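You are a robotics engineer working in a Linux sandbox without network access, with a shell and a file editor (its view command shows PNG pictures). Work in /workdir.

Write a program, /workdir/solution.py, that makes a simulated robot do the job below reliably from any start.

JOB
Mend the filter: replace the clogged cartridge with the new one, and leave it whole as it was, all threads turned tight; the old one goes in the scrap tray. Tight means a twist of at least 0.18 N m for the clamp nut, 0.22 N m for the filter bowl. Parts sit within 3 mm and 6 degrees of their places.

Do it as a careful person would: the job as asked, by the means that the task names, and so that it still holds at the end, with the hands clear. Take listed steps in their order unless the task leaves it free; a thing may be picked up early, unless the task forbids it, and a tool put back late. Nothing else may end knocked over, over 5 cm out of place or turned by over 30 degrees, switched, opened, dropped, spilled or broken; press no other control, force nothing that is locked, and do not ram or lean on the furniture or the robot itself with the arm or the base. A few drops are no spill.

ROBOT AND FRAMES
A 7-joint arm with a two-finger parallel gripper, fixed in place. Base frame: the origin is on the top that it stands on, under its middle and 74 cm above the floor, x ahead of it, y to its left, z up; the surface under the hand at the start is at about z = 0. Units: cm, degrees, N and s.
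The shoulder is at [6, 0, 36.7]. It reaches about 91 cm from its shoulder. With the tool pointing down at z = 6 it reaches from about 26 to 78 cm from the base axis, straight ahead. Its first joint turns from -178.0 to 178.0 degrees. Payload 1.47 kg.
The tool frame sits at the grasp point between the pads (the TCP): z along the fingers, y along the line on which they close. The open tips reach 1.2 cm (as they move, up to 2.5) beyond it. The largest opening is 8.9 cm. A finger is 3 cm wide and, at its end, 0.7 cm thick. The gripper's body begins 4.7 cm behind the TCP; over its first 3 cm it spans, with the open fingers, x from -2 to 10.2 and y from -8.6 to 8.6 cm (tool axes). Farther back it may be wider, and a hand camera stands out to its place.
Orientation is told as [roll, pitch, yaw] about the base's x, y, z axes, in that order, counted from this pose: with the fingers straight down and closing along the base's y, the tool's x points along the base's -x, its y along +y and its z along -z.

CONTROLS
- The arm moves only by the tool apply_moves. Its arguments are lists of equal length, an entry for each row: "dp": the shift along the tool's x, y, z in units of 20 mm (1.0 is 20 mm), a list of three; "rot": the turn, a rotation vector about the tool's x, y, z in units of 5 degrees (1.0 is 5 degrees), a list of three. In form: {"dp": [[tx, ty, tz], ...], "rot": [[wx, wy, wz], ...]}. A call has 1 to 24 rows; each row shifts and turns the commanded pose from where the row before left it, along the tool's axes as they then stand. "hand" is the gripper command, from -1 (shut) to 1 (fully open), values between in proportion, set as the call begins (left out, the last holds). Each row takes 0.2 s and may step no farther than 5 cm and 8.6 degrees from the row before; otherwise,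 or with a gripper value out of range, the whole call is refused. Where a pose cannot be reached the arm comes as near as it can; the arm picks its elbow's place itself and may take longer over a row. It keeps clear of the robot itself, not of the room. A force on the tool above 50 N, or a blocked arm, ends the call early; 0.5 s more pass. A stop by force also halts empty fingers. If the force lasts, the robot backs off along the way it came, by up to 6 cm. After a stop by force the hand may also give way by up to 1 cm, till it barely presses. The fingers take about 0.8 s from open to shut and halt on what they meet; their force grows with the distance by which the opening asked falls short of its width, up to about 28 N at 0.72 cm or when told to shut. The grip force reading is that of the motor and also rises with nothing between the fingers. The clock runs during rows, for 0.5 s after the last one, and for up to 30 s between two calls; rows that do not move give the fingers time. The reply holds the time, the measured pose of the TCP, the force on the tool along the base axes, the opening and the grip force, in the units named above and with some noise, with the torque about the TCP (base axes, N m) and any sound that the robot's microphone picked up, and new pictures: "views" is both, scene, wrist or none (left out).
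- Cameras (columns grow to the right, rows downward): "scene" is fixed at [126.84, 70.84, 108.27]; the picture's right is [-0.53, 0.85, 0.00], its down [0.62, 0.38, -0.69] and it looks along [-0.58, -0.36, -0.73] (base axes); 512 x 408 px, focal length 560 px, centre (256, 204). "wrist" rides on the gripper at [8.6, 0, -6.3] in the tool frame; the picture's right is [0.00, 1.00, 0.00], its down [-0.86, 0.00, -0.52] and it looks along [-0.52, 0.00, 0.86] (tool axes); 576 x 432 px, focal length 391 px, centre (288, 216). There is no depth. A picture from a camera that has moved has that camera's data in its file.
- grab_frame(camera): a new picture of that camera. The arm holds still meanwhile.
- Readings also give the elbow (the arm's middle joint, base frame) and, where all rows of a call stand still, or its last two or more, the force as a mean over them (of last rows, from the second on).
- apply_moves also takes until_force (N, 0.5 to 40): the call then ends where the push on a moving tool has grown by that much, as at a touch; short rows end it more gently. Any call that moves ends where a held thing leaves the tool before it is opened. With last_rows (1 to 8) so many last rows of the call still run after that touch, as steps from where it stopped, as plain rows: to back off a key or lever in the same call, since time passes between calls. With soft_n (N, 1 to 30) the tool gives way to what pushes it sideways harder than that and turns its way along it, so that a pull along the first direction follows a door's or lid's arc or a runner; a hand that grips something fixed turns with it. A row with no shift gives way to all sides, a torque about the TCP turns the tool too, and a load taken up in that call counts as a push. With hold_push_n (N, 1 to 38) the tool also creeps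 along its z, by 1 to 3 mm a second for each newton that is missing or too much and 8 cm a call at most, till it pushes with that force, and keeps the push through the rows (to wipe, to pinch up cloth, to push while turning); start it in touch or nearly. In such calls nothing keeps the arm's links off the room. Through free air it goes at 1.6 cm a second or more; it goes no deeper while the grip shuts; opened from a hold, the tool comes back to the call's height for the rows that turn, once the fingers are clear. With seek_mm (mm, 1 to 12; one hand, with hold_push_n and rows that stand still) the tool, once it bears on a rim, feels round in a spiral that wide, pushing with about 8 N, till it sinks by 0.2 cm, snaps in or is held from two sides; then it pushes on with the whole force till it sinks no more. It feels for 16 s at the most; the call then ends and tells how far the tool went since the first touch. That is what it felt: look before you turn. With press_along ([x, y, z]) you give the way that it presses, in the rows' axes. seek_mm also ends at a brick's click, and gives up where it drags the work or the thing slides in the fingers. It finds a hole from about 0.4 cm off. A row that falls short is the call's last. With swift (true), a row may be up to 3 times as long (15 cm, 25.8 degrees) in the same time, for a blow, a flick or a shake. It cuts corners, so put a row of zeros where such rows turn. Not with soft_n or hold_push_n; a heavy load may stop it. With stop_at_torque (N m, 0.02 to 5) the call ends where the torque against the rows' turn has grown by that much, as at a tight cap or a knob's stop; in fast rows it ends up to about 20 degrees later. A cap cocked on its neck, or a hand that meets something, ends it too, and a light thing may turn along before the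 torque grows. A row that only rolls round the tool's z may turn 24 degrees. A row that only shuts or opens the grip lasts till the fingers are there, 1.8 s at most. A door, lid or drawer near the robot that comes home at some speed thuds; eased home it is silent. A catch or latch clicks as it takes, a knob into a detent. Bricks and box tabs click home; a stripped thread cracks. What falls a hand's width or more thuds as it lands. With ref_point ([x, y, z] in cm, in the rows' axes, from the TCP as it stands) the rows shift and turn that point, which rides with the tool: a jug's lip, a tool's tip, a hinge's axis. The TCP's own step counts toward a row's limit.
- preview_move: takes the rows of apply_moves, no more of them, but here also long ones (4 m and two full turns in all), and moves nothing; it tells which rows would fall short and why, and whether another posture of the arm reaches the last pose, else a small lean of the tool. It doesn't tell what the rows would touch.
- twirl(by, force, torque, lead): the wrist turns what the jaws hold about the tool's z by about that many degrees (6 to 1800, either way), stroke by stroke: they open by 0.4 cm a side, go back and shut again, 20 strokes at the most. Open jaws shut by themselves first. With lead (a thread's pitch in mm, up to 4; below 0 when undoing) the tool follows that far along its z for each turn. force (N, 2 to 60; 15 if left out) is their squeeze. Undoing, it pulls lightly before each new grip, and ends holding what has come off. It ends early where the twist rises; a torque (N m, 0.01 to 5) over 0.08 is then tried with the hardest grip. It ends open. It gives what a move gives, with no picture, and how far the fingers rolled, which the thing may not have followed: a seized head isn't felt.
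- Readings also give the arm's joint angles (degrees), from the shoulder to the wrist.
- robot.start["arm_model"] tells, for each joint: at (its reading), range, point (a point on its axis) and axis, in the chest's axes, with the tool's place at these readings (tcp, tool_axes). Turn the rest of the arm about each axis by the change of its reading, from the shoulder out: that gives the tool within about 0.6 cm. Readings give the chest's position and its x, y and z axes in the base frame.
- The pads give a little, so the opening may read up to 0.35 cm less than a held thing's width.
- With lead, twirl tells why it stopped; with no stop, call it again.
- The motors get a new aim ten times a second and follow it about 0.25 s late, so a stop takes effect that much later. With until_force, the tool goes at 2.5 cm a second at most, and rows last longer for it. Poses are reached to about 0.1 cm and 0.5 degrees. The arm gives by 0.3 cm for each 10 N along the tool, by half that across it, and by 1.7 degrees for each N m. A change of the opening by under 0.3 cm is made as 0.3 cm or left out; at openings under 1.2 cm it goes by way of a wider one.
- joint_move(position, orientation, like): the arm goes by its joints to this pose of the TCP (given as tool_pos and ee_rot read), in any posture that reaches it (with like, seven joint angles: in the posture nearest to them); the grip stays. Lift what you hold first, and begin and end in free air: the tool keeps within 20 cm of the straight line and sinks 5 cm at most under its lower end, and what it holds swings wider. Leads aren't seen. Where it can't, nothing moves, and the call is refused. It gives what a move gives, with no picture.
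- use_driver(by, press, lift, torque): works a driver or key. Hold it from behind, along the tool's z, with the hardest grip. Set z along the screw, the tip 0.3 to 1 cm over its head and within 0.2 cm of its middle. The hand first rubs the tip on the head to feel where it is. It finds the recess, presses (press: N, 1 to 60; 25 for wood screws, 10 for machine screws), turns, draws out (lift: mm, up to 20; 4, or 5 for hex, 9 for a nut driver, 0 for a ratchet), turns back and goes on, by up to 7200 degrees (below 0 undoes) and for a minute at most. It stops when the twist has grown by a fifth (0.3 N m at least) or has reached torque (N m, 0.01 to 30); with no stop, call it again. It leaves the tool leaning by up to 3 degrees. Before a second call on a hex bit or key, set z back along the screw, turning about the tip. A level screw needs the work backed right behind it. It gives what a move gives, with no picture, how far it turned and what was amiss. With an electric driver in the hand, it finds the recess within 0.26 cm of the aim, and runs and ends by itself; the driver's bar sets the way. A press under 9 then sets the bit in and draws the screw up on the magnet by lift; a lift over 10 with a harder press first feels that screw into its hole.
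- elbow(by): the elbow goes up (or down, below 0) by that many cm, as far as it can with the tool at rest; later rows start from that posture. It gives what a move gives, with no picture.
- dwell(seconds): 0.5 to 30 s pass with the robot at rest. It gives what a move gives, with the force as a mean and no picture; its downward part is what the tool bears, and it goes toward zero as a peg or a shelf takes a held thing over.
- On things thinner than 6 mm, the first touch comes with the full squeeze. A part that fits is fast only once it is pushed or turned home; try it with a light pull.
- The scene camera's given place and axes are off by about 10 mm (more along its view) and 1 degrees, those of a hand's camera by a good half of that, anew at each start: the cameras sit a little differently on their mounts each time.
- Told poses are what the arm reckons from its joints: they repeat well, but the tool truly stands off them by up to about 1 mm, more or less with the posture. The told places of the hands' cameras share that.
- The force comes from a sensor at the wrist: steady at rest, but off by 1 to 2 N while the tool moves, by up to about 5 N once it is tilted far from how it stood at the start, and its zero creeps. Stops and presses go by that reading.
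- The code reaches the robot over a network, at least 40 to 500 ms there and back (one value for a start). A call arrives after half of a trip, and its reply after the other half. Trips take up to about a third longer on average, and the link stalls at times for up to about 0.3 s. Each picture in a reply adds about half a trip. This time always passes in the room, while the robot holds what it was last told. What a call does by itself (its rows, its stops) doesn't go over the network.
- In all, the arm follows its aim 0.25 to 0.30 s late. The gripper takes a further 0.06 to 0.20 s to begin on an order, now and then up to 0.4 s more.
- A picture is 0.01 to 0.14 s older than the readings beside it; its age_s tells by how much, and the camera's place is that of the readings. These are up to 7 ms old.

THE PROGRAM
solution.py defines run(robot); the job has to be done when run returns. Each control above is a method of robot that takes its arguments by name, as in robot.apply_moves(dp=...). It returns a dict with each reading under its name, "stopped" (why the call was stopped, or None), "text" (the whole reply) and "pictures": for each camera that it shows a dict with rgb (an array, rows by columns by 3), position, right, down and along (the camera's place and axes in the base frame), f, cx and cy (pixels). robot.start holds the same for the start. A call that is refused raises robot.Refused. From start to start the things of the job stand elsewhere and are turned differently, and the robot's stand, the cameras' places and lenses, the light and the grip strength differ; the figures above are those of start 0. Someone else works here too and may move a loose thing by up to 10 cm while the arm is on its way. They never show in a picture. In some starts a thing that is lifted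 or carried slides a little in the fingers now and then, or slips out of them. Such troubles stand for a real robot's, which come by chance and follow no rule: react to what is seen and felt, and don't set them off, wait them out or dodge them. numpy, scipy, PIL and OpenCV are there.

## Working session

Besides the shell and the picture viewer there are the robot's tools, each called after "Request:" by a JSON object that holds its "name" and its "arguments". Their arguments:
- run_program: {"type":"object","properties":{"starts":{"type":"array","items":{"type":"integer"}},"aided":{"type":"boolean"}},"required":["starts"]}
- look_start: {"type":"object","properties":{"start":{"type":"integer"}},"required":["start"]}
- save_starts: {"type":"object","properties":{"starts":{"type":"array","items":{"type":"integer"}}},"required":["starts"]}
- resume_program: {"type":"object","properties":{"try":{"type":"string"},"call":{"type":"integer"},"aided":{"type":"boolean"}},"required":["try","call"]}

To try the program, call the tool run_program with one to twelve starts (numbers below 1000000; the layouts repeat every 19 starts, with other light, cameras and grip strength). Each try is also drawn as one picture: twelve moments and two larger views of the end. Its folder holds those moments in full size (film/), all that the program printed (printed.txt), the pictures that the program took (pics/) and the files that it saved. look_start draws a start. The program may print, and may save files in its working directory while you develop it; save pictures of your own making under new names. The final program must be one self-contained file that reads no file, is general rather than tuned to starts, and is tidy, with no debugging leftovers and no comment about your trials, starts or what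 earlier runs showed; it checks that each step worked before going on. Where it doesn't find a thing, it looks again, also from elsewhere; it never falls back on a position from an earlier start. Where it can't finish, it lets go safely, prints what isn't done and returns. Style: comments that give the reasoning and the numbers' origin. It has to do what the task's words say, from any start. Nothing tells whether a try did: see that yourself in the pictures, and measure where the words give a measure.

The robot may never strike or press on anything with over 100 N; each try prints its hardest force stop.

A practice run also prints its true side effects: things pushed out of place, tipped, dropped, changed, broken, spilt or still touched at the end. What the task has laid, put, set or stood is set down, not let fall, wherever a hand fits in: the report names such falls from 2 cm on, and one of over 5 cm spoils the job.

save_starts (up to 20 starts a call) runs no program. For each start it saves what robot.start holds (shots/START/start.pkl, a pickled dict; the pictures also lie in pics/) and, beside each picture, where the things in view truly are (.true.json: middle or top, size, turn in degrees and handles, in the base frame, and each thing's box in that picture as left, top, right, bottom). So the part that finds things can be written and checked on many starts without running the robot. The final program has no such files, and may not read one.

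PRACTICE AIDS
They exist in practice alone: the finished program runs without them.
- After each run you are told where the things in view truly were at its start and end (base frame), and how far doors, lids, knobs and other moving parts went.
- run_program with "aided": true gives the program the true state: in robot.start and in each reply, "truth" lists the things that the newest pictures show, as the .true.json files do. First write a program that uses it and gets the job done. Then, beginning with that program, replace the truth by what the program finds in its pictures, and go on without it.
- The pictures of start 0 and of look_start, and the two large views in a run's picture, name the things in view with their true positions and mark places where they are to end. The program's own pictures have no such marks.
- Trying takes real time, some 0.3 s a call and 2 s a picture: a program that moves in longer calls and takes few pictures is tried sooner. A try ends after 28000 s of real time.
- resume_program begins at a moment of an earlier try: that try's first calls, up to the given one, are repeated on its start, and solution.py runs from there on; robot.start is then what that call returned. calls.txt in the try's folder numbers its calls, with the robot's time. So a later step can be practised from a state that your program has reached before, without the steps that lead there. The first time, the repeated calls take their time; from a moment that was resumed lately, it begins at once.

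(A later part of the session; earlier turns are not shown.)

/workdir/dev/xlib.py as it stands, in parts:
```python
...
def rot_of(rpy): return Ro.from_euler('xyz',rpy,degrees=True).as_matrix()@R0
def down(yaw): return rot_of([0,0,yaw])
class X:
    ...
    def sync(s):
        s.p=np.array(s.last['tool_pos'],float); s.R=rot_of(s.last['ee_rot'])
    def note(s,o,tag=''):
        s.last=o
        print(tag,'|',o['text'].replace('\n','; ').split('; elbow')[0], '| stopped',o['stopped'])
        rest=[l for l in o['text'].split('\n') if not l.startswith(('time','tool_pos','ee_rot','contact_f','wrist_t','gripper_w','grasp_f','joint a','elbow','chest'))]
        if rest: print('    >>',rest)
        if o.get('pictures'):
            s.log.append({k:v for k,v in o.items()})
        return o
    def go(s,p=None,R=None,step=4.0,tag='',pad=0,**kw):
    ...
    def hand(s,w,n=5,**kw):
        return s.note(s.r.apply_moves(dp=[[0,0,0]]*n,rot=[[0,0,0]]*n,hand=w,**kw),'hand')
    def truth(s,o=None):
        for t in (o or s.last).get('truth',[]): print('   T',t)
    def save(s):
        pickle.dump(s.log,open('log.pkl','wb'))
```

```bash
cd /workdir; cat > dev/mont.py <<'EOF'
import sys,glob
from PIL import Image,ImageDraw
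def mont(files,out,cols=3,scale=1.0):
    ims=[Image.open(f).convert('RGB') for f in files]
    w=int(max(i.width for i in ims)*scale);h=int(max(i.height for i in ims)*scale)
    W=Image.new('RGB',(w*cols,h*((len(ims)+cols-1)//cols)))
    for j,(f,i) in enumerate(zip(files,ims)):
        i=i.resize((int(i.width*scale),int(i.height*scale)),Image.LANCZOS)
        ImageDraw.Draw(i).text((3,3),'/'.join(f.split('/')[-3::2]),fill=(0,255,0))
        W.paste(i,(w*(j%cols),h*(j//cols)))
    W.save(out)
if __name__=='__main__':
    mont(sys.argv[3:],'/tmp/m.png',int(sys.argv[1]),float(sys.argv[2]))
EOF
ls runs/003_start0/pics; grep -v '   T \|joints allow' runs/003_start0/printed.txt | cut -c1-170; python3 dev/mont.py 3 1 $(ls runs/003_start0/pics/*wrist.png | tail -9)
```

```text
012_scene.json
012_scene.png
012_wrist.json
012_wrist.png
013_wrist.json
013_wrist.png
014_scene.json
014_scene.png
014_wrist.json
014_wrist.png
015_wrist.json
015_wrist.png
018_wrist.json
018_wrist.png
020_wrist.json
020_wrist.png
021_scene.json
021_scene.png
021_wrist.json
021_wrist.png
022_wrist.json
022_wrist.png
023_wrist.json
023_wrist.png
024_wrist.json
024_wrist.png
028_wrist.json
028_wrist.png
 | time: 106.6; tool_pos: [55.01, 29.48, 17.99]; ee_rot: [-0.1, 0.0, 39.9]; contact_force: [0.0, 0.4, -1.1]; wrist_torque: [-0.04, 0.02, 0.0]; gripper_width: 5.77; grasp_
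 | time: 108.2; tool_pos: [54.99, 29.45, 26.05]; ee_rot: [-0.1, 0.1, 39.9]; contact_force: [-0.3, 0.0, -1.6]; wrist_torque: [0.0, -0.04, -0.01]; gripper_width: 5.77; gras
 | time: 112.6; tool_pos: [42.08, 39.99, 26.13]; ee_rot: [-0.2, 0.0, -100.0]; contact_force: [0.0, 0.0, -1.1]; wrist_torque: [0.01, 0.0, 0.0]; gripper_width: 5.77; grasp_
 | time: 114.3; tool_pos: [41.98, 40.03, 10.04]; ee_rot: [-0.1, 0.0, -100.0]; contact_force: [-0.1, 0.1, -1.1]; wrist_torque: [-0.01, 0.0, 0.0]; gripper_width: 5.77; gras
 | time: 116.3; tool_pos: [42.1, 40.05, 8.84]; ee_rot: [0.1, -0.1, -100.0]; contact_force: [0.4, 0.3, 0.3]; wrist_torque: [-0.16, -0.05, -0.02]; gripper_width: 5.77; gras
hand | time: 118.7; tool_pos: [41.99, 40.0, 8.83]; ee_rot: [0.0, -0.1, -100.0]; contact_force: [0.3, 0.5, 0.0]; mean force: [0.17, 0.44, -0.18]; wrist_torque: [-0.07, 0.0
 | time: 120.1; tool_pos: [41.86, 39.9, 23.94]; ee_rot: [0.1, -0.1, -100.0]; contact_force: [-0.5, 0.3, -0.8]; wrist_torque: [-0.04, -0.06, 0.0]; gripper_width: 8.87; gra
 | time: 122.3; tool_pos: [54.98, 29.39, 23.9]; ee_rot: [-0.4, -0.1, -150.0]; contact_force: [0.4, 0.7, -0.4]; wrist_torque: [-0.1, 0.04, -0.01]; gripper_width: 8.87; gra
 | time: 123.7; tool_pos: [54.91, 29.47, 16.89]; ee_rot: [-0.3, -0.2, -149.9]; contact_force: [0.3, 0.8, -0.3]; wrist_torque: [-0.11, 0.05, -0.01]; gripper_width: 8.87; g
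 | time: 124.8; tool_pos: [60.13, 32.43, 16.97]; ee_rot: [-0.4, -0.2, -149.9]; contact_force: [0.4, 0.4, -0.2]; wrist_torque: [-0.06, 0.04, -0.01]; gripper_width: 8.87; g
 | time: 126.3; tool_pos: [60.05, 32.47, 7.9]; ee_rot: [-0.3, -0.1, -149.9]; contact_force: [-0.2, 0.6, -0.7]; wrist_torque: [-0.09, -0.03, 0.0]; gripper_width: 8.87; gra
 | time: 127.7; tool_pos: [60.04, 32.35, 16.87]; ee_rot: [-0.3, -0.1, -149.9]; contact_force: [0.1, 0.3, -1.0]; wrist_torque: [-0.04, 0.04, -0.01]; gripper_width: 8.87; g
 | time: 128.9; tool_pos: [54.94, 29.4, 16.95]; ee_rot: [-0.3, 0.0, -149.9]; contact_force: [0.5, 1.0, -0.3]; wrist_torque: [-0.15, 0.06, 0.0]; gripper_width: 8.87; grasp
 | time: 131.3; tool_pos: [54.92, 29.45, 16.97]; ee_rot: [0.0, 0.0, -90.0]; contact_force: [-0.9, 0.1, 0.0]; wrist_torque: [-0.01, -0.13, -0.01]; gripper_width: 8.87; gra
```

View /tmp/m.png

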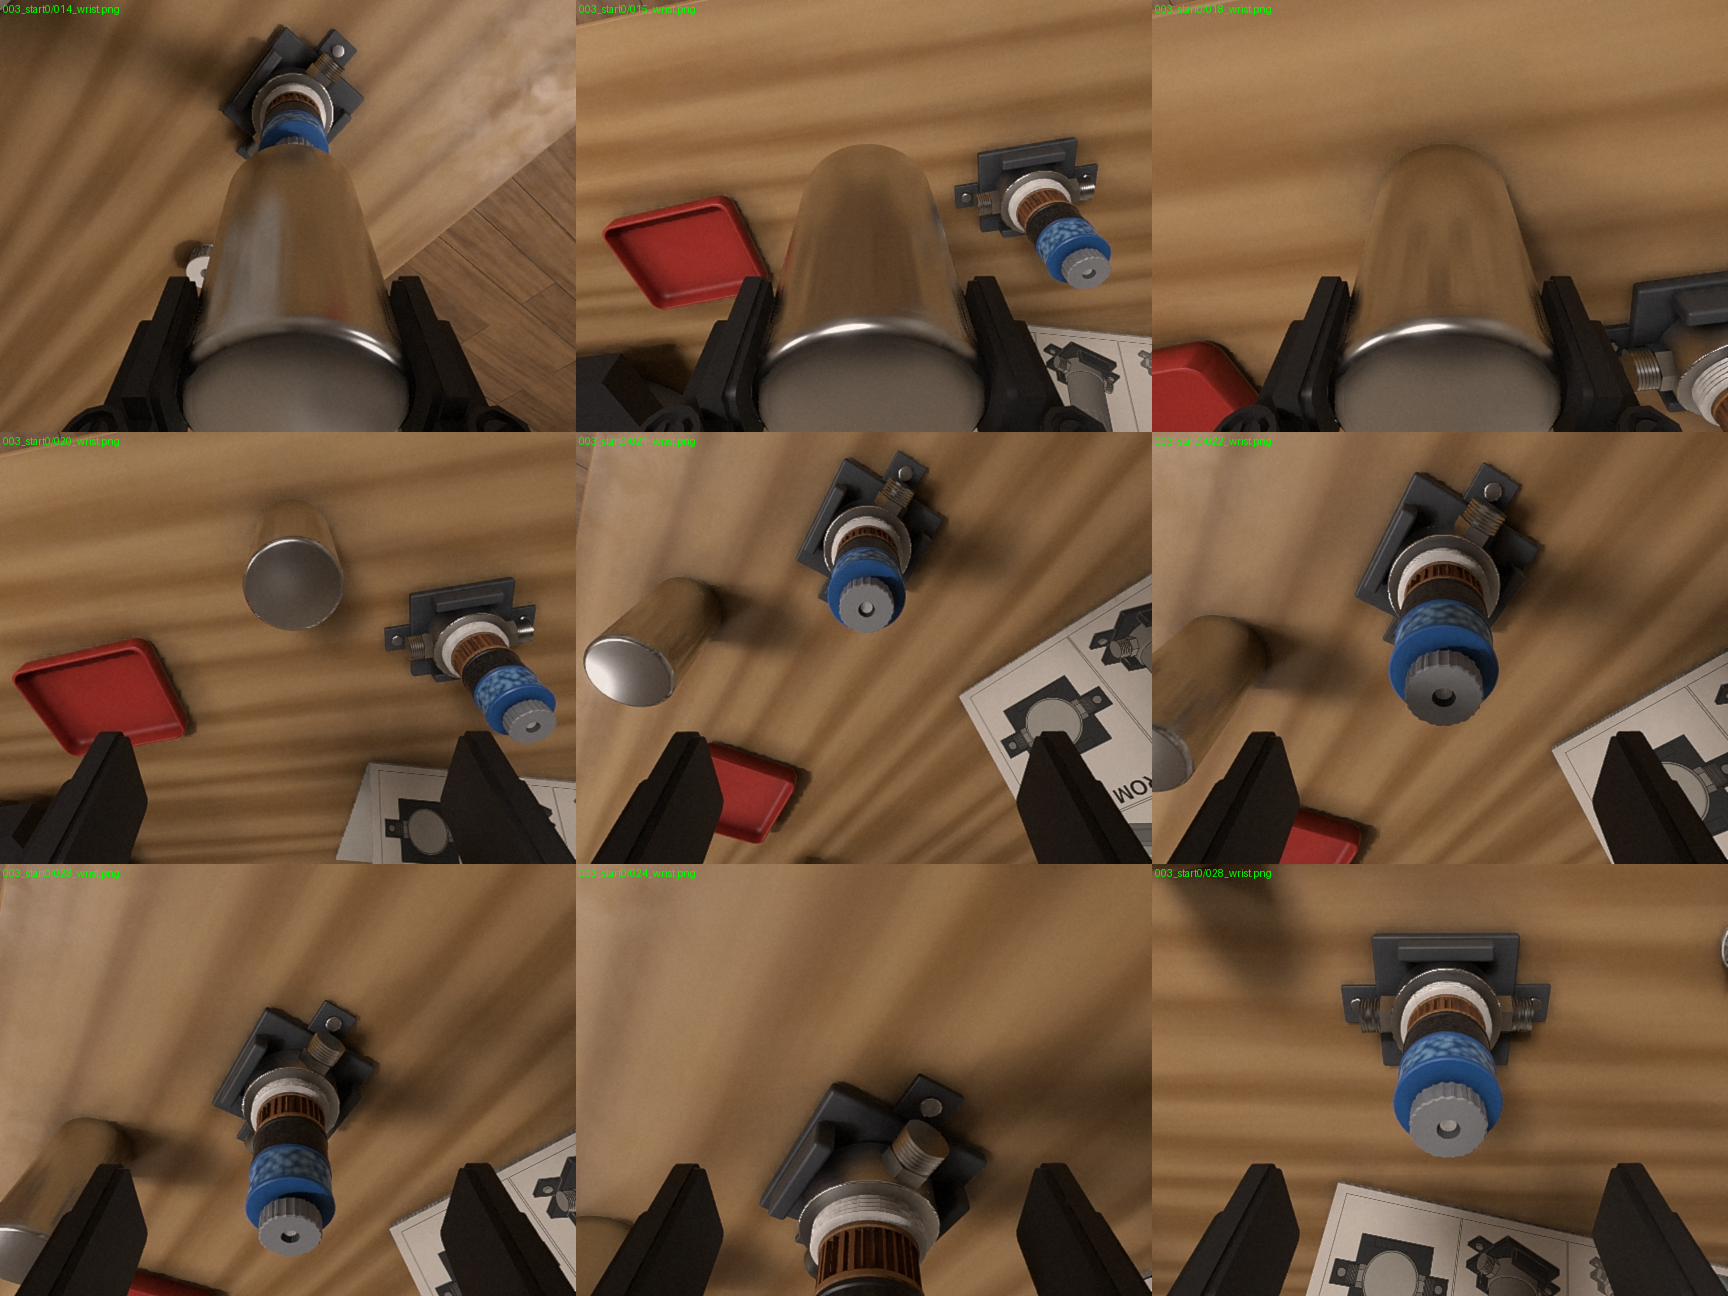

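```bash
cd /workdir; python3 - <<'EOF'
import pickle,numpy as np,sys
sys.path.insert(0,'dev')
from xlib import *
for o in pickle.load(open('runs/003_start0/log.pkl','rb')):
    w=o['pictures']['wrist'];R=rot_of(o['ee_rot'])
    print(o['tool_pos'],o['ee_rot'],np.round(R.T@(w['position']-o['tool_pos']),3),np.round(R.T@w['right'],4),np.round(R.T@w['along'],4),w['age_s'])
print(w)
EOF
cat > dev/e3.py <<'EOF'
def run(robot):
    x=X(robot)
    c=np.array([55,29.5])
    Y=down(-90)
    x.go([c[0],c[1],17],Y,hand=0.0,pad=3,views='wrist')
    x.go([c[0],c[1],13.9],Y,until_force=4,step=0.5,views='wrist')
    x.hand(-1,views='wrist')
    for i in range(3):
        o=x.note(robot.twirl(by=-1800,force=25,lead=-1.5),'twirl'); x.sync()
        x.go(views='wrist'); x.truth()
        if 'come off' in str(o['stopped']): break
    x.go([c[0],c[1],18],step=1,views='wrist')
    x.go([c[0],c[1],18],Y,views='wrist')
    x.go([62,42,18],Y)
    x.go([62,42,4],Y)
    x.go([62,42,2],Y,until_force=3,step=0.3,views='wrist')
    x.hand(0.6)
    x.go([62,42,9],Y,views='wrist')
    x.go([62,42,17],Y,views='wrist')
    x.go([c[0],c[1],17],Y,views='wrist'); x.truth()
    x.save()
EOF
cat dev/xlib.py dev/e3.py > solution.py
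```

```text
[55.01, 29.48, 17.99] [-0.1, 0.0, 39.9] [ 8.636  0.027 -6.35 ] [1.5e-03 1.0e+00 8.0e-04] [-5.155e-01  1.000e-04  8.568e-01] 0.042
[54.99, 29.45, 26.05] [-0.1, 0.1, 39.9] [ 8.682  0.017 -6.335] [ 2.1e-03  1.0e+00 -1.0e-04] [-0.5167  0.0011  0.8562] 0.036
[42.08, 39.99, 26.13] [-0.2, 0.0, -100.0] [ 8.633 -0.072 -6.31 ] [ 2.0000e-04  1.0001e+00 -1.0000e-04] [-5.183e-01  2.000e-04  8.552e-01] 0.033
[42.1, 40.05, 8.84] [0.1, -0.1, -100.0] [ 8.587 -0.063 -6.315] [0.e+00 1.e+00 8.e-04] [-5.174e-01 -7.000e-04  8.557e-01] 0.033
[41.86, 39.9, 23.94] [0.1, -0.1, -100.0] [ 8.608 -0.057 -6.365] [1.3e-03 1.0e+00 5.0e-04] [-5.169e-01  1.000e-04  8.560e-01] 0.02
[54.98, 29.39, 23.9] [-0.4, -0.1, -150.0] [ 8.576 -0.017 -6.355] [ 2.e-04  1.e+00 -2.e-04] [-5.182e-01  3.000e-04  8.553e-01] 0.047
[54.91, 29.47, 16.89] [-0.3, -0.2, -149.9] [ 8.539e+00 -6.000e-03 -6.340e+00] [ 1.5e-03  1.0e+00 -5.0e-04] [-0.5168  0.0013  0.8561] 0.027
[60.13, 32.43, 16.97] [-0.4, -0.2, -149.9] [ 8.539 -0.017 -6.36 ] [ 0.0012  1.0001 -0.0011] [-0.5171  0.0015  0.8559] 0.043
[60.05, 32.47, 7.9] [-0.3, -0.1, -149.9] [ 8.568 -0.019 -6.355] [ 1.200e-03  9.999e-01 -3.000e-04] [-0.5185  0.0009  0.8551] 0.02
[54.92, 29.45, 16.97] [0.0, 0.0, -90.0] [ 8.63 -0.07 -6.34] [ 1.4e-03  1.0e+00 -3.0e-04] [-0.5182  0.001   0.8552] 0.03
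{'position': array([54.85, 38.08, 23.31]), 'right': array([1.0e+00, 1.4e-03, 3.0e-04]), 'down': array([ 0.001 , -0.8553,  0.5182]), 'along': array([ 0.001 , -0.5182, -0.8552]), 'f': 390.8, 'cx': 288.0, 'cy': 216.0, 'age_s': 0.03, 'rgb': array([[[ 71,  48,  26],
        [ 72,  49,  27],
        [ 72,  49,  26],
        ...,
        [128,  93,  58],
        [130,  96,  59],
        [130,  91,  57]],

       [[ 74,  50,  28],
        [ 71,  47,  24],
        [ 72,  49,  27],
        ...,
        [121,  87,  52],
        [121,  87,  53],
        [122,  86,  52]],

       [[ 78,  55,  32],
        [ 74,  52,  29],
        [ 74,  52,  30],
        ...,
        [122,  86,  53],
        [121,  87,  53],
        [122,  86,  52]],

       ...,

       [[111,  81,  52],
        [110,  80,  49],
        [112,  79,  51],
        ...,
        [ 34,  29,  26],
        [ 35,  31,  28],
        [ 36,  33,  29]],

       [[117,  85,  56],
        [115,  84,  53],
        [116,  84,  53],
        ...,
        [ 35,  30,  27],
        [ 34,  30,  27],
        [ 34,  30,  26]],

       [[117,  87,  56],
        [119,  87,  57],
        [121,  89,  58],
        ...,
        [ 35,  31,  28],
        [ 31,  28,  24],
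        [ 36,  33,  28]]], shape=(432, 576, 3), dtype=uint8)}
```

Request:
{"name": "resume_program", "arguments": {"try": "003_start0", "call": 22, "aided": true}}

```text
start 0: the program ran to its end; ended at 346 s after 18 calls; force stops 0; side effects: none; picture: runs/004_start0/film.png
truly, at the start (base frame, cm): new cartridge middle [73.0, 33.3, 1.2], turned 83.0 degrees; filter bowl middle [55.0, 29.5, 8.4], turned 180.0 degrees; scrap top [21.7, 28.1, 0.4], turned -176.0 degrees; scrap tray middle [21.7, 28.1, 1.1], turned -176.0 degrees
truly, at the end (base frame, cm): new cartridge middle [73.0, 33.3, 1.2], turned 83.0 degrees; carbon cartridge middle [55.0, 29.5, 7.9], turned -180.0 degrees; mineral cartridge middle [55.0, 29.5, 10.2], turned -180.0 degrees; clamp nut middle [62.0, 41.9, 0.7], turned 165.0 degrees; filter bowl middle [42.1, 40.1, 5.0], turned 46.0 degrees; clogged cartridge middle [55.0, 29.5, 5.6], turned 180.0 degrees; scrap top [21.7, 28.1, 0.4], turned -176.0 degrees; leaflet middle [63.1, -1.5, 13.3], turned 162.0 degrees; scrap tray middle [21.7, 28.1, 1.1], turned -176.0 degrees
d pose now lies on the row's line, as far along as the tool got"]
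hand | time: 340.9; tool_pos: [61.97, 41.99, 2.59]; ee_rot: [0.2, 0.0, -89.8]; contact_force: [-0.4, 0.1, -0.8]; mean force: [-0.38, 0.18, -0.61]; wrist_torque: [0.0, -0.05, 0.01]; gripper_width: 7.13; grasp_force: 0.1; joint angles: [28.6, 74.9, 17.6, 50.0, -20.4, 57.3, -45.6] | stopped None
    >> ['mean force: [-0.38, 0.18, -0.61]', "joints allow a turn about the tool's z of: [240.0, -140.0]"]
 | time: 342.1; tool_pos: [61.94, 42.0, 9.0]; ee_rot: [0.0, -0.2, -90.3]; contact_force: [-0.5, 0.3, -0.8]; wrist_torque: [-0.04, -0.04, 0.0]; gripper_width: 7.13; grasp_force: 0.1; joint angles: [27.8, 67.0, 18.4, 53.9, -19.5, 61.6, -45.0] | stopped None
    >> ["joints allow a turn about the tool's z of: [240.0, -140.0]"]
 | time: 343.4; tool_pos: [62.04, 42.01, 17.03]; ee_rot: [0.1, -0.1, -90.3]; contact_force: [-0.4, 0.6, 0.3]; wrist_torque: [-0.09, -0.05, 0.01]; gripper_width: 7.13; grasp_force: 0.1; joint angles: [27.5, 60.3, 19.4, 52.9, -18.1, 69.3, -45.7] | stopped None
    >> ["joints allow a turn about the tool's z of: [240.0, -140.0]"]
 | time: 345.7; tool_pos: [55.02, 29.52, 17.03]; ee_rot: [0.1, -0.2, -90.3]; contact_force: [-0.4, 0.6, -0.8]; wrist_torque: [-0.07, -0.05, 0.01]; gripper_width: 7.13; grasp_force: 0.1; joint angles: [11.8, 32.3, 22.1, 102.4, -15.9, 48.5, -48.3] | stopped None
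    >> ["joints allow a turn about the tool's z of: [270.0, -150.0]"]
   T {'name': 'new cartridge', 'centre': [73.0, 33.3, 1.2], 'size': [4.2, 4.2, 2.3], 'yaw': 83.0, 'tilt': 0, 'foot_top_z': [0.0, 2.3]}
   T {'name': 'carbon cartridge', 'centre': [55.0, 29.5, 7.9], 'size': [4.2, 4.2, 2.3], 'yaw': -180.0, 'tilt': 0, 'foot_top_z': [6.7, 9.0]}
   T {'name': 'mineral cartridge', 'centre': [55.0, 29.5, 10.2], 'size': [4.2, 4.2, 2.3], 'yaw': -180.0, 'tilt': 0, 'foot_top_z': [9.0, 11.3]}
   T {'name': 'filter bowl', 'centre': [42.1, 40.1, 5.0], 'size': [5.8, 5.8, 9.9], 'yaw': 46.0, 'tilt': 0, 'foot_top_z': [0.0, 9.9]}
   T {'name': 'clogged cartridge', 'centre': [55.0, 29.5, 5.6], 'size': [4.2, 4.2, 2.3], 'yaw': 180.0, 'tilt': 0, 'foot_top_z': [4.4, 6.7]}
   T {'name': 'scrap', 'top': [21.7, 28.1, 0.4], 'size': [12.4, 10.4], 'yaw': -176.0}
   T {'name': 'leaflet', 'centre': [63.1, -1.5, 13.3], 'size': [42.0, 19.3, 26.5], 'yaw': 162.0, 'tilt': 0, 'foot_top_z': [0.0, 26.5]}
   T {'name': 'scrap tray', 'centre': [21.7, 28.1, 1.1], 'size': [13.0, 11.0, 2.2], 'yaw': -176.0, 'tilt': 0, 'foot_top_z': [0.0, 2.2]}
```

```bash
cd /workdir; cat > dev/pp.sh <<'EOF'
#!/bin/bash
grep -v 'joints allow a turn about the tool.s z of: [^,]*, [^,]*$' $1/printed.txt | grep -v "T {'name': '\(scrap\|leaflet\)" | sed -e 's/; joint angles[^|]*//; s/contact_force/F/; s/wrist_torque/M/; s/gripper_width/w/; s/grasp_force/gf/; s/tool_pos/p/; s/| stopped None//; s/"joints allow[^"]*"//' -e "s/'size': [^]]*], //" | grep -v ">> \['mean force[^]]*\]', \]"
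EOF
chmod +x dev/pp.sh; dev/pp.sh runs/004_start0 | grep -v "cartridge\|bowl"; python3 dev/mont.py 4 0.8 $(ls runs/004_start0/pics/*wrist.png | tail -12)
```

```text
 | time: 133.7; p: [54.94, 29.49, 16.97]; ee_rot: [-0.3, -0.2, -90.0]; F: [0.1, 0.6, -0.6]; mean force: [0.12, 0.54, -0.65]; M: [-0.07, 0.01, 0.0]; w: 4.4; gf: 0.0
 | time: 135.8; p: [54.99, 29.5, 13.87]; ee_rot: [-0.3, -0.2, -90.0]; F: [0.0, 0.5, -0.5]; M: [-0.06, -0.01, 0.01]; w: 4.4; gf: 0.0
hand | time: 138.0; p: [55.03, 29.46, 13.87]; ee_rot: [-0.3, -0.2, -90.0]; F: [-0.6, 0.0, 0.0]; mean force: [-0.07, 0.42, -0.28]; M: [-0.08, -0.04, 0.01]; w: 2.79; gf: 28.1
twirl | time: 204.4; p: [55.03, 29.62, 14.22]; ee_rot: [-0.7, 0.1, 40.8]; F: [-0.1, 0.5, -0.2]; mean force: [0.06, 0.39, -0.2]; M: [-0.08, 0.0, 0.0]; w: 4.15; gf: 0.1
    >> ['mean force: [0.06, 0.39, -0.2]', 'fingers rolled: -850.0', 'strokes: 6']
 | time: 205.3; p: [55.03, 29.62, 14.22]; ee_rot: [-0.7, 0.1, 40.8]; F: [0.0, 0.3, 0.0]; mean force: [0.09, 0.34, -0.1]; M: [-0.04, 0.01, 0.0]; w: 4.15; gf: 0.1
   T {'name': 'clamp nut', 'centre': [55.0, 29.5, 12.3], 'yaw': -49.0, 'tilt': 0, 'foot_top_z': [11.6, 13.0]}
twirl | time: 267.6; p: [54.98, 29.58, 14.46]; ee_rot: [-0.2, -0.6, 41.4]; F: [0.0, 0.6, -0.4]; mean force: [0.02, 0.26, -0.59]; M: [-0.09, 0.01, 0.01]; w: 4.15; gf: 0.1
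    >> ['mean force: [0.02, 0.26, -0.59]', 'fingers rolled: -720.0', 'strokes: 5']
 | time: 268.4; p: [54.98, 29.58, 14.46]; ee_rot: [-0.1, -0.6, 41.4]; F: [0.0, 0.2, -0.6]; mean force: [0.01, 0.27, -0.54]; M: [-0.03, 0.01, 0.01]; w: 4.15; gf: 0.1
   T {'name': 'clamp nut', 'centre': [55.0, 29.5, 12.5], 'yaw': -49.0, 'tilt': 0, 'foot_top_z': [11.8, 13.2]}
twirl | time: 326.9; p: [54.98, 29.54, 15.19]; ee_rot: [0.4, -1.0, 41.4]; F: [-0.5, 0.0, -0.5]; M: [0.02, -0.06, 0.01]; w: 2.79; gf: 27.3| stopped it has come off its thread and is still held
    >> ['fingers rolled: -720.0', 'strokes: 5', 'stopped: it has come off its thread and is still held']
 | time: 327.8; p: [54.98, 29.54, 15.19]; ee_rot: [0.4, -1.0, 41.4]; F: [-0.1, 0.2, -0.7]; mean force: [-0.24, 0.22, -0.48]; M: [0.0, 0.0, 0.0]; w: 2.79; gf: 28.1
   T {'name': 'clamp nut', 'centre': [55.0, 29.5, 13.2], 'yaw': -49.0, 'tilt': 1, 'foot_top_z': [12.5, 13.9]}
 | time: 329.1; p: [55.0, 29.46, 18.05]; ee_rot: [0.4, -1.1, 41.4]; F: [-0.5, -0.4, -0.7]; M: [0.07, -0.06, 0.01]; w: 2.79; gf: 28.1
 | time: 333.3; p: [54.94, 29.57, 18.05]; ee_rot: [0.3, 0.0, -89.9]; F: [-0.4, 0.4, -0.5]; M: [-0.04, -0.04, 0.01]; w: 2.79; gf: 27.8
 | time: 334.8; p: [61.98, 41.91, 17.98]; ee_rot: [0.2, -0.1, -89.8]; F: [0.0, -0.5, -0.5]; M: [0.07, 0.01, 0.01]; w: 2.67; gf: 28.3
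 | time: 336.5; p: [61.96, 41.9, 4.01]; ee_rot: [0.2, 0.0, -89.8]; F: [-0.3, 0.5, -1.1]; M: [-0.08, -0.03, 0.01]; w: 2.67; gf: 27.5
 | time: 338.5; p: [61.97, 42.0, 2.6]; ee_rot: [0.2, 0.0, -89.8]; F: [-0.7, -0.3, -0.5]; M: [0.02, -0.04, 0.02]; w: 2.67; gf: 27.9| stopped stopped in row 7: the force on the tool changed by as much as was asked; the commanded pose now lies on the row's line, as far along as the tool got
    >> [, "stopped in row 7: the force on the tool changed by as much as was asked; the commanded pose now lies on the row's line, as far along as the tool got"]
hand | time: 340.9; p: [61.97, 41.99, 2.59]; ee_rot: [0.2, 0.0, -89.8]; F: [-0.4, 0.1, -0.8]; mean force: [-0.38, 0.18, -0.61]; M: [0.0, -0.05, 0.01]; w: 7.13; gf: 0.1
 | time: 342.1; p: [61.94, 42.0, 9.0]; ee_rot: [0.0, -0.2, -90.3]; F: [-0.5, 0.3, -0.8]; M: [-0.04, -0.04, 0.0]; w: 7.13; gf: 0.1
 | time: 343.4; p: [62.04, 42.01, 17.03]; ee_rot: [0.1, -0.1, -90.3]; F: [-0.4, 0.6, 0.3]; M: [-0.09, -0.05, 0.01]; w: 7.13; gf: 0.1
 | time: 345.7; p: [55.02, 29.52, 17.03]; ee_rot: [0.1, -0.2, -90.3]; F: [-0.4, 0.6, -0.8]; M: [-0.07, -0.05, 0.01]; w: 7.13; gf: 0.1
```

View /tmp/m.png

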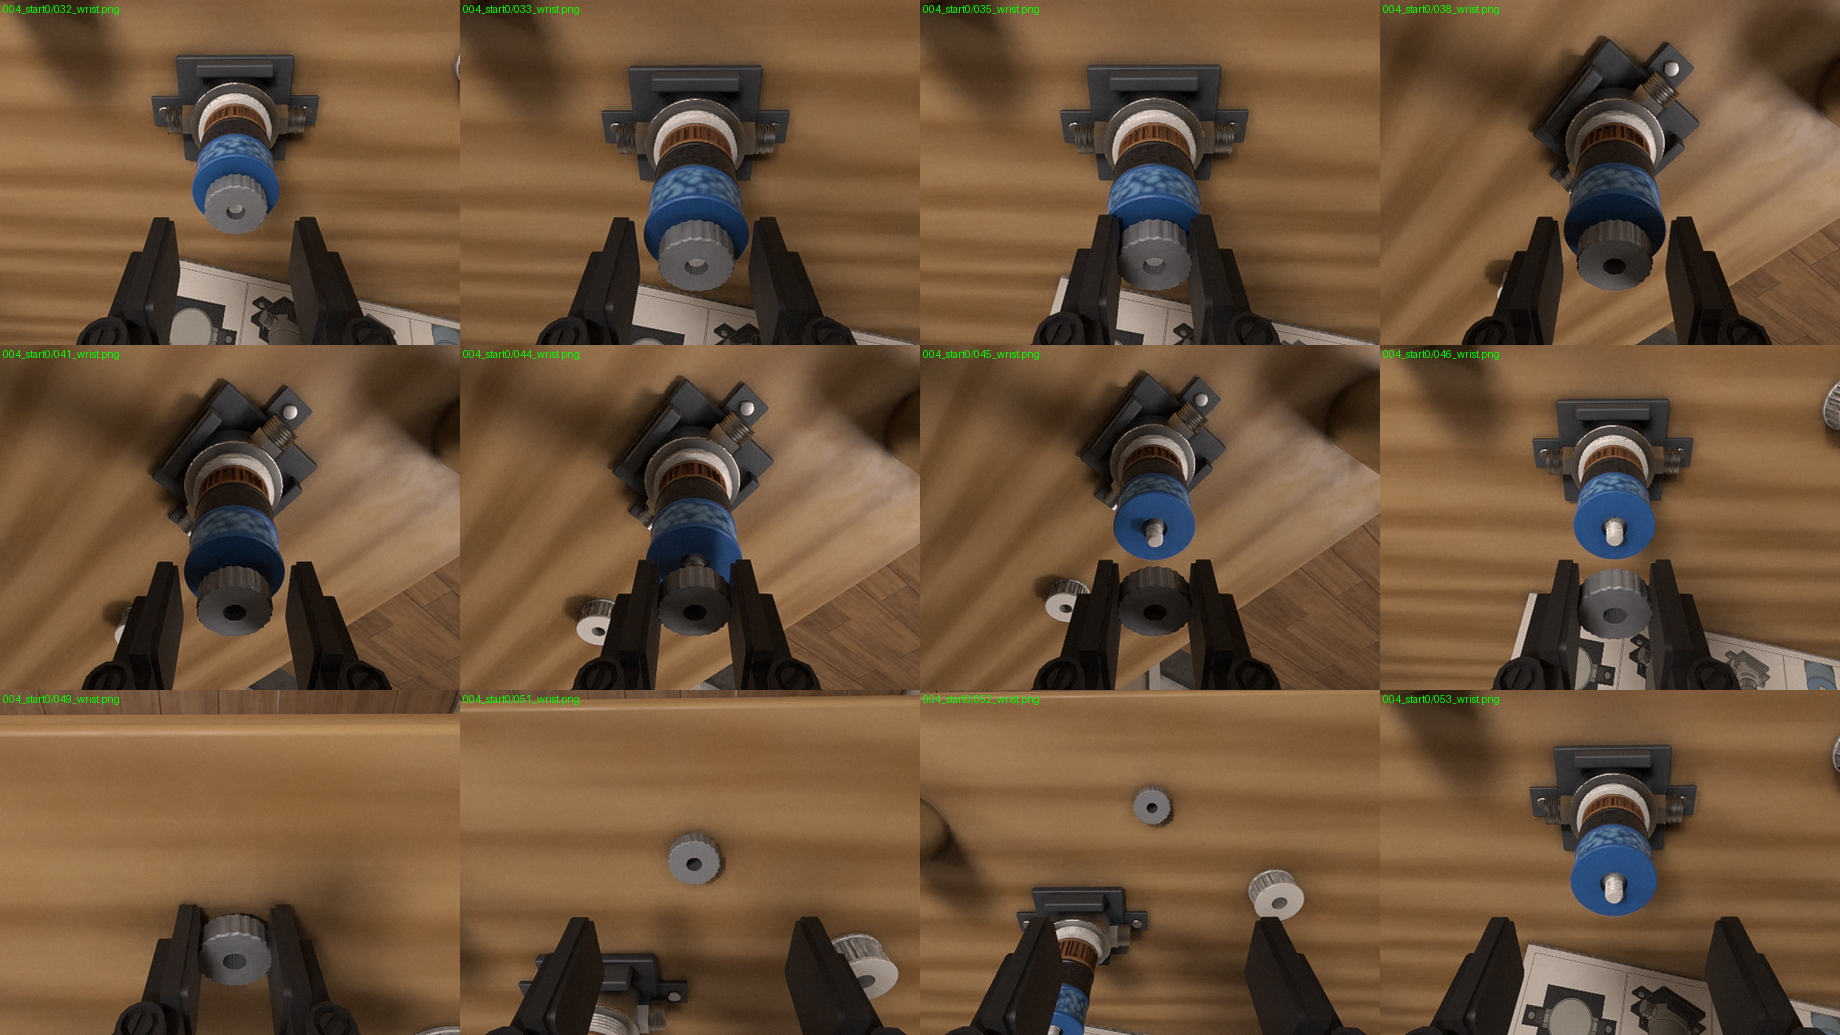

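```bash
cd /workdir; tail -3 runs/004_start0/calls.txt; cat > dev/e4.py <<'EOF'
def run(robot):
    x=X(robot)
    c=np.array([55,29.5])
    Y=down(-90)
    def take(zt,park,zp,dz=0.8):
        x.go([c[0],c[1],17],Y,hand=0.5,pad=2)
        x.go([c[0],c[1],zt+dz],Y,until_force=4,step=1,views='wrist')
        x.hand(-1,views='wrist')
        x.go([c[0],c[1],17],Y,step=1,views='wrist')
        x.go([*park,17],Y)
        x.go([*park,zp+2.3+dz+1],Y)
        x.go([*park,zp+2.3+dz-0.7],Y,until_force=3,step=0.3,views='wrist')
        x.hand(0.5)
        x.go([*park,10],Y,views='wrist')
        x.go([*park,17],Y)
        x.go([c[0],c[1],17],Y,views='wrist'); x.truth()
    take(11.3,(53,42),0,0.4)
    take(9.0,(40,28),0,0.4)
    x.go([c[0],c[1],17],Y,hand=0.5,pad=2)
    x.go([c[0],c[1],9],Y,until_force=4,step=1,views='wrist')
    x.go([c[0],c[1],6.7],Y,until_force=3,step=0.2,views='both')
    x.save()
EOF
cat dev/xlib.py dev/e4.py > solution.py
```

```text
38 342.1 s apply_moves
39 343.4 s apply_moves
40 345.7 s apply_moves
```

Request:
{"name": "resume_program", "arguments": {"try": "004_start0", "call": 40, "aided": true}}

```text
start 0: the program ran to its end; ended at 393 s after 25 calls; force stops 0; side effects: none; picture: runs/005_start0/film.png
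truly, at the start (base frame, cm): new cartridge middle [73.0, 33.3, 1.2], turned 83.0 degrees; filter bowl middle [55.0, 29.5, 8.4], turned 180.0 degrees; scrap top [21.7, 28.1, 0.4], turned -176.0 degrees; scrap tray middle [21.7, 28.1, 1.1], turned -176.0 degrees
truly, at the end (base frame, cm): new cartridge middle [73.0, 33.3, 1.2], turned 83.0 degrees; carbon cartridge middle [40.0, 28.1, 1.2], turned -180.0 degrees; mineral cartridge middle [53.0, 42.0, 1.2], turned -180.0 degrees; clamp nut middle [62.0, 41.9, 0.7], turned -180.0 degrees; filter bowl middle [42.1, 40.2, 5.0], turned 47.0 degrees; clogged cartridge middle [55.0, 29.5, 5.6], turned 180.0 degrees; scrap top [21.7, 28.1, 0.4], turned -176.0 degrees; leaflet middle [63.1, -1.5, 13.3], turned 162.0 degrees; scrap tray middle [21.7, 28.1, 1.1], turned -176.0 degrees
 'centre': [73.0, 33.3, 1.2], 'size': [4.2, 4.2, 2.3], 'yaw': 83.0, 'tilt': 0, 'foot_top_z': [0.0, 2.3]}
   T {'name': 'carbon cartridge', 'centre': [40.0, 28.1, 1.2], 'size': [4.2, 4.2, 2.3], 'yaw': -180.0, 'tilt': 0, 'foot_top_z': [0.0, 2.3]}
   T {'name': 'mineral cartridge', 'centre': [53.0, 42.0, 1.2], 'size': [4.2, 4.2, 2.3], 'yaw': -180.0, 'tilt': 0, 'foot_top_z': [0.0, 2.3]}
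   T {'name': 'clamp nut', 'centre': [62.0, 41.9, 0.7], 'size': [2.8, 2.8, 1.4], 'yaw': -180.0, 'tilt': 0, 'foot_top_z': [0.0, 1.4]}
   T {'name': 'filter bowl', 'centre': [42.1, 40.2, 5.0], 'size': [5.8, 5.8, 9.9], 'yaw': 47.0, 'tilt': 0, 'foot_top_z': [0.0, 9.9]}
   T {'name': 'clogged cartridge', 'centre': [55.0, 29.5, 5.6], 'size': [4.2, 4.2, 2.3], 'yaw': 180.0, 'tilt': 0, 'foot_top_z': [4.4, 6.7]}
   T {'name': 'scrap', 'top': [21.7, 28.1, 0.4], 'size': [12.4, 10.4], 'yaw': -176.0}
   T {'name': 'leaflet', 'centre': [63.1, -1.5, 13.3], 'size': [42.0, 19.3, 26.5], 'yaw': 162.0, 'tilt': 0, 'foot_top_z': [0.0, 26.5]}
   T {'name': 'scrap tray', 'centre': [21.7, 28.1, 1.1], 'size': [13.0, 11.0, 2.2], 'yaw': -176.0, 'tilt': 0, 'foot_top_z': [0.0, 2.2]}
 | time: 386.3; tool_pos: [55.05, 29.53, 16.9]; ee_rot: [-0.1, -0.4, -90.0]; contact_force: [-0.3, 0.3, -0.5]; mean force: [-0.2, 0.15, -0.43]; wrist_torque: [-0.03, -0.03, 0.01]; gripper_width: 6.67; grasp_force: 0.1; joint angles: [10.9, 32.8, 23.2, 102.0, -16.8, 48.9, -48.0] | stopped None
    >> ['mean force: [-0.2, 0.15, -0.43]', "joints allow a turn about the tool's z of: [270.0, -150.0]"]
 | time: 390.2; tool_pos: [55.0, 29.54, 8.91]; ee_rot: [-0.1, -0.4, -90.0]; contact_force: [0.2, 0.3, 0.0]; wrist_torque: [-0.04, 0.04, 0.01]; gripper_width: 6.67; grasp_force: 0.1; joint angles: [13.3, 41.6, 19.8, 102.2, -20.9, 40.1, -45.3] | stopped None
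    >> ["joints allow a turn about the tool's z of: [270.0, -150.0]"]
 | time: 392.5; tool_pos: [55.01, 29.52, 7.81]; ee_rot: [0.0, -0.3, -90.0]; contact_force: [-0.6, -0.2, -0.1]; wrist_torque: [0.01, -0.05, 0.0]; gripper_width: 6.67; grasp_force: 0.0; joint angles: [13.6, 42.9, 19.3, 102.0, -21.4, 38.8, -45.0] | stopped stopped in row 8: the force on the tool changed by as much as was asked; the commanded pose now lies on the row's line, as far along as the tool got
    >> ["joints allow a turn about the tool's z of: [270.0, -150.0]", "stopped in row 8: the force on the tool changed by as much as was asked; the commanded pose now lies on the row's line, as far along as the tool got"]
```

```bash
cd /workdir; dev/pp.sh runs/005_start0 | grep -v "new cart\|bowl\|nut"| cut -c1-200; python3 dev/mont.py 4 0.8 $(ls runs/005_start0/pics/*wrist.png | tail -14)
```

```text
 | time: 346.4; p: [55.04, 29.57, 17.01]; ee_rot: [-0.1, -0.1, -90.1]; F: [-0.2, 0.2, -0.3]; mean force: [-0.19, 0.3, -0.25]; M: [0.0, -0.02, 0.01]; w: 6.73; gf: 0.1
 | time: 349.2; p: [54.98, 29.53, 11.68]; ee_rot: [-0.1, -0.2, -90.1]; F: [-0.2, 0.1, -0.2]; M: [0.0, -0.01, 0.01]; w: 6.73; gf: 0.0
hand | time: 351.5; p: [54.98, 29.53, 11.7]; ee_rot: [-0.1, -0.2, -90.1]; F: [-0.3, 0.1, -0.4]; mean force: [-0.29, 0.05, -0.32]; M: [0.0, -0.02, 0.01]; w: 4.19; gf: 27.5
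 | time: 353.5; p: [55.06, 29.5, 16.98]; ee_rot: [-0.1, -0.2, -90.1]; F: [-0.4, 0.0, -1.1]; M: [0.02, -0.05, 0.01]; w: 4.19; gf: 27.7
 | time: 355.1; p: [53.03, 41.98, 17.0]; ee_rot: [-0.1, -0.2, -90.1]; F: [-0.5, 0.2, -0.3]; M: [-0.02, -0.07, 0.0]; w: 4.19; gf: 28.4
 | time: 356.7; p: [53.01, 42.0, 3.72]; ee_rot: [-0.1, -0.1, -90.1]; F: [-0.5, 0.7, -0.7]; M: [-0.09, -0.06, 0.0]; w: 4.19; gf: 28.6
 | time: 358.6; p: [53.02, 42.06, 2.69]; ee_rot: [-0.1, -0.1, -90.1]; F: [-0.4, 0.4, -0.3]; M: [-0.03, -0.03, 0.02]; w: 4.19; gf: 27.7| stopped stopped in row 6: the force on the tool changed by as mu
    >> [, "stopped in row 6: the force on the tool changed by as much as was asked; the commanded pose now lies on the row's line, as far along as the tool got"]
hand | time: 360.7; p: [53.02, 42.06, 2.69]; ee_rot: [-0.1, -0.1, -90.1]; F: [-0.1, 0.3, -0.3]; mean force: [-0.23, 0.38, -0.35]; M: [-0.03, 0.01, 0.02]; w: 6.67; gf: 0.0
 | time: 361.9; p: [52.99, 41.9, 9.99]; ee_rot: [0.0, -0.1, -90.1]; F: [0.4, 0.5, -0.2]; M: [-0.07, 0.06, 0.01]; w: 6.67; gf: 0.1
 | time: 363.3; p: [53.0, 41.91, 17.07]; ee_rot: [0.1, 0.1, -90.0]; F: [-0.3, 0.5, -0.2]; M: [-0.07, -0.05, 0.01]; w: 6.67; gf: 0.1
 | time: 364.7; p: [54.95, 29.52, 16.95]; ee_rot: [0.1, 0.2, -89.9]; F: [-0.1, 0.4, -0.3]; M: [-0.05, 0.0, 0.01]; w: 6.67; gf: 0.1
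   T {'name': 'carbon cartridge', 'centre': [55.0, 29.5, 7.9], 'yaw': -180.0, 'tilt': 0, 'foot_top_z': [6.7, 9.0]}
   T {'name': 'mineral cartridge', 'centre': [53.0, 42.0, 1.2], 'yaw': -180.0, 'tilt': 0, 'foot_top_z': [0.0, 2.3]}
   T {'name': 'clogged cartridge', 'centre': [55.0, 29.5, 5.6], 'yaw': 180.0, 'tilt': 0, 'foot_top_z': [4.4, 6.7]}
 | time: 366.1; p: [55.03, 29.45, 16.96]; ee_rot: [0.1, 0.0, -90.0]; F: [-0.1, 0.6, -0.4]; mean force: [-0.13, 0.42, -0.41]; M: [-0.08, 0.01, 0.01]; w: 6.67; gf: 0.1
 | time: 369.8; p: [54.97, 29.46, 9.36]; ee_rot: [0.1, 0.0, -90.0]; F: [-0.2, 0.8, -0.6]; M: [-0.11, -0.01, 0.01]; w: 6.67; gf: 0.0
hand | time: 372.2; p: [54.95, 29.47, 9.37]; ee_rot: [0.1, 0.0, -90.0]; F: [-0.3, 0.6, -0.8]; mean force: [-0.18, 0.49, -0.46]; M: [-0.08, -0.01, 0.01]; w: 4.19; gf: 26.7
 | time: 374.5; p: [55.01, 29.48, 16.97]; ee_rot: [0.1, 0.0, -90.0]; F: [-0.4, 0.3, -0.7]; M: [-0.04, -0.04, 0.0]; w: 4.19; gf: 27.3
 | time: 376.2; p: [39.98, 27.92, 17.0]; ee_rot: [0.1, 0.0, -90.0]; F: [0.1, 0.0, -1.0]; M: [0.01, 0.02, 0.0]; w: 4.19; gf: 27.6
 | time: 377.7; p: [40.09, 27.98, 3.63]; ee_rot: [0.1, 0.0, -90.0]; F: [0.2, 0.3, -0.7]; M: [-0.04, 0.03, 0.01]; w: 4.19; gf: 27.5
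 | time: 379.1; p: [40.02, 27.99, 3.37]; ee_rot: [0.2, 0.4, -90.0]; F: [-0.4, 0.2, -0.9]; M: [-0.01, -0.04, 0.0]; w: 4.19; gf: 27.6| stopped stopped in row 4: the force on the tool changed by as much 
    >> [, "stopped in row 4: the force on the tool changed by as much as was asked; the commanded pose now lies on the row's line, as far along as the tool got"]
hand | time: 381.2; p: [40.04, 27.99, 3.38]; ee_rot: [-0.2, 0.2, -90.0]; F: [-0.2, 0.6, -0.4]; mean force: [-0.25, 0.35, -0.46]; M: [-0.07, -0.02, 0.01]; w: 6.67; gf: 0.1
 | time: 382.3; p: [40.01, 27.99, 10.01]; ee_rot: [0.0, -0.3, -90.0]; F: [0.7, 0.4, -0.9]; M: [-0.05, 0.11, 0.0]; w: 6.67; gf: 0.1
 | time: 383.5; p: [40.01, 27.99, 16.94]; ee_rot: [0.0, -0.3, -90.0]; F: [-0.2, 0.4, -0.8]; M: [-0.06, -0.02, 0.01]; w: 6.67; gf: 0.1
 | time: 385.0; p: [55.07, 29.57, 16.88]; ee_rot: [-0.3, -0.4, -89.9]; F: [-0.2, 0.3, -0.4]; M: [-0.03, -0.01, 0.01]; w: 6.67; gf: 0.1
   T {'name': 'carbon cartridge', 'centre': [40.0, 28.1, 1.2], 'yaw': -180.0, 'tilt': 0, 'foot_top_z': [0.0, 2.3]}
   T {'name': 'mineral cartridge', 'centre': [53.0, 42.0, 1.2], 'yaw': -180.0, 'tilt': 0, 'foot_top_z': [0.0, 2.3]}
   T {'name': 'clogged cartridge', 'centre': [55.0, 29.5, 5.6], 'yaw': 180.0, 'tilt': 0, 'foot_top_z': [4.4, 6.7]}
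 | time: 386.3; p: [55.05, 29.53, 16.9]; ee_rot: [-0.1, -0.4, -90.0]; F: [-0.3, 0.3, -0.5]; mean force: [-0.2, 0.15, -0.43]; M: [-0.03, -0.03, 0.01]; w: 6.67; gf: 0.1
 | time: 390.2; p: [55.0, 29.54, 8.91]; ee_rot: [-0.1, -0.4, -90.0]; F: [0.2, 0.3, 0.0]; M: [-0.04, 0.04, 0.01]; w: 6.67; gf: 0.1
 | time: 392.5; p: [55.01, 29.52, 7.81]; ee_rot: [0.0, -0.3, -90.0]; F: [-0.6, -0.2, -0.1]; M: [0.01, -0.05, 0.0]; w: 6.67; gf: 0.0| stopped stopped in row 8: the force on the tool changed by as much 
    >> [, "stopped in row 8: the force on the tool changed by as much as was asked; the commanded pose now lies on the row's line, as far along as the tool got"]
```

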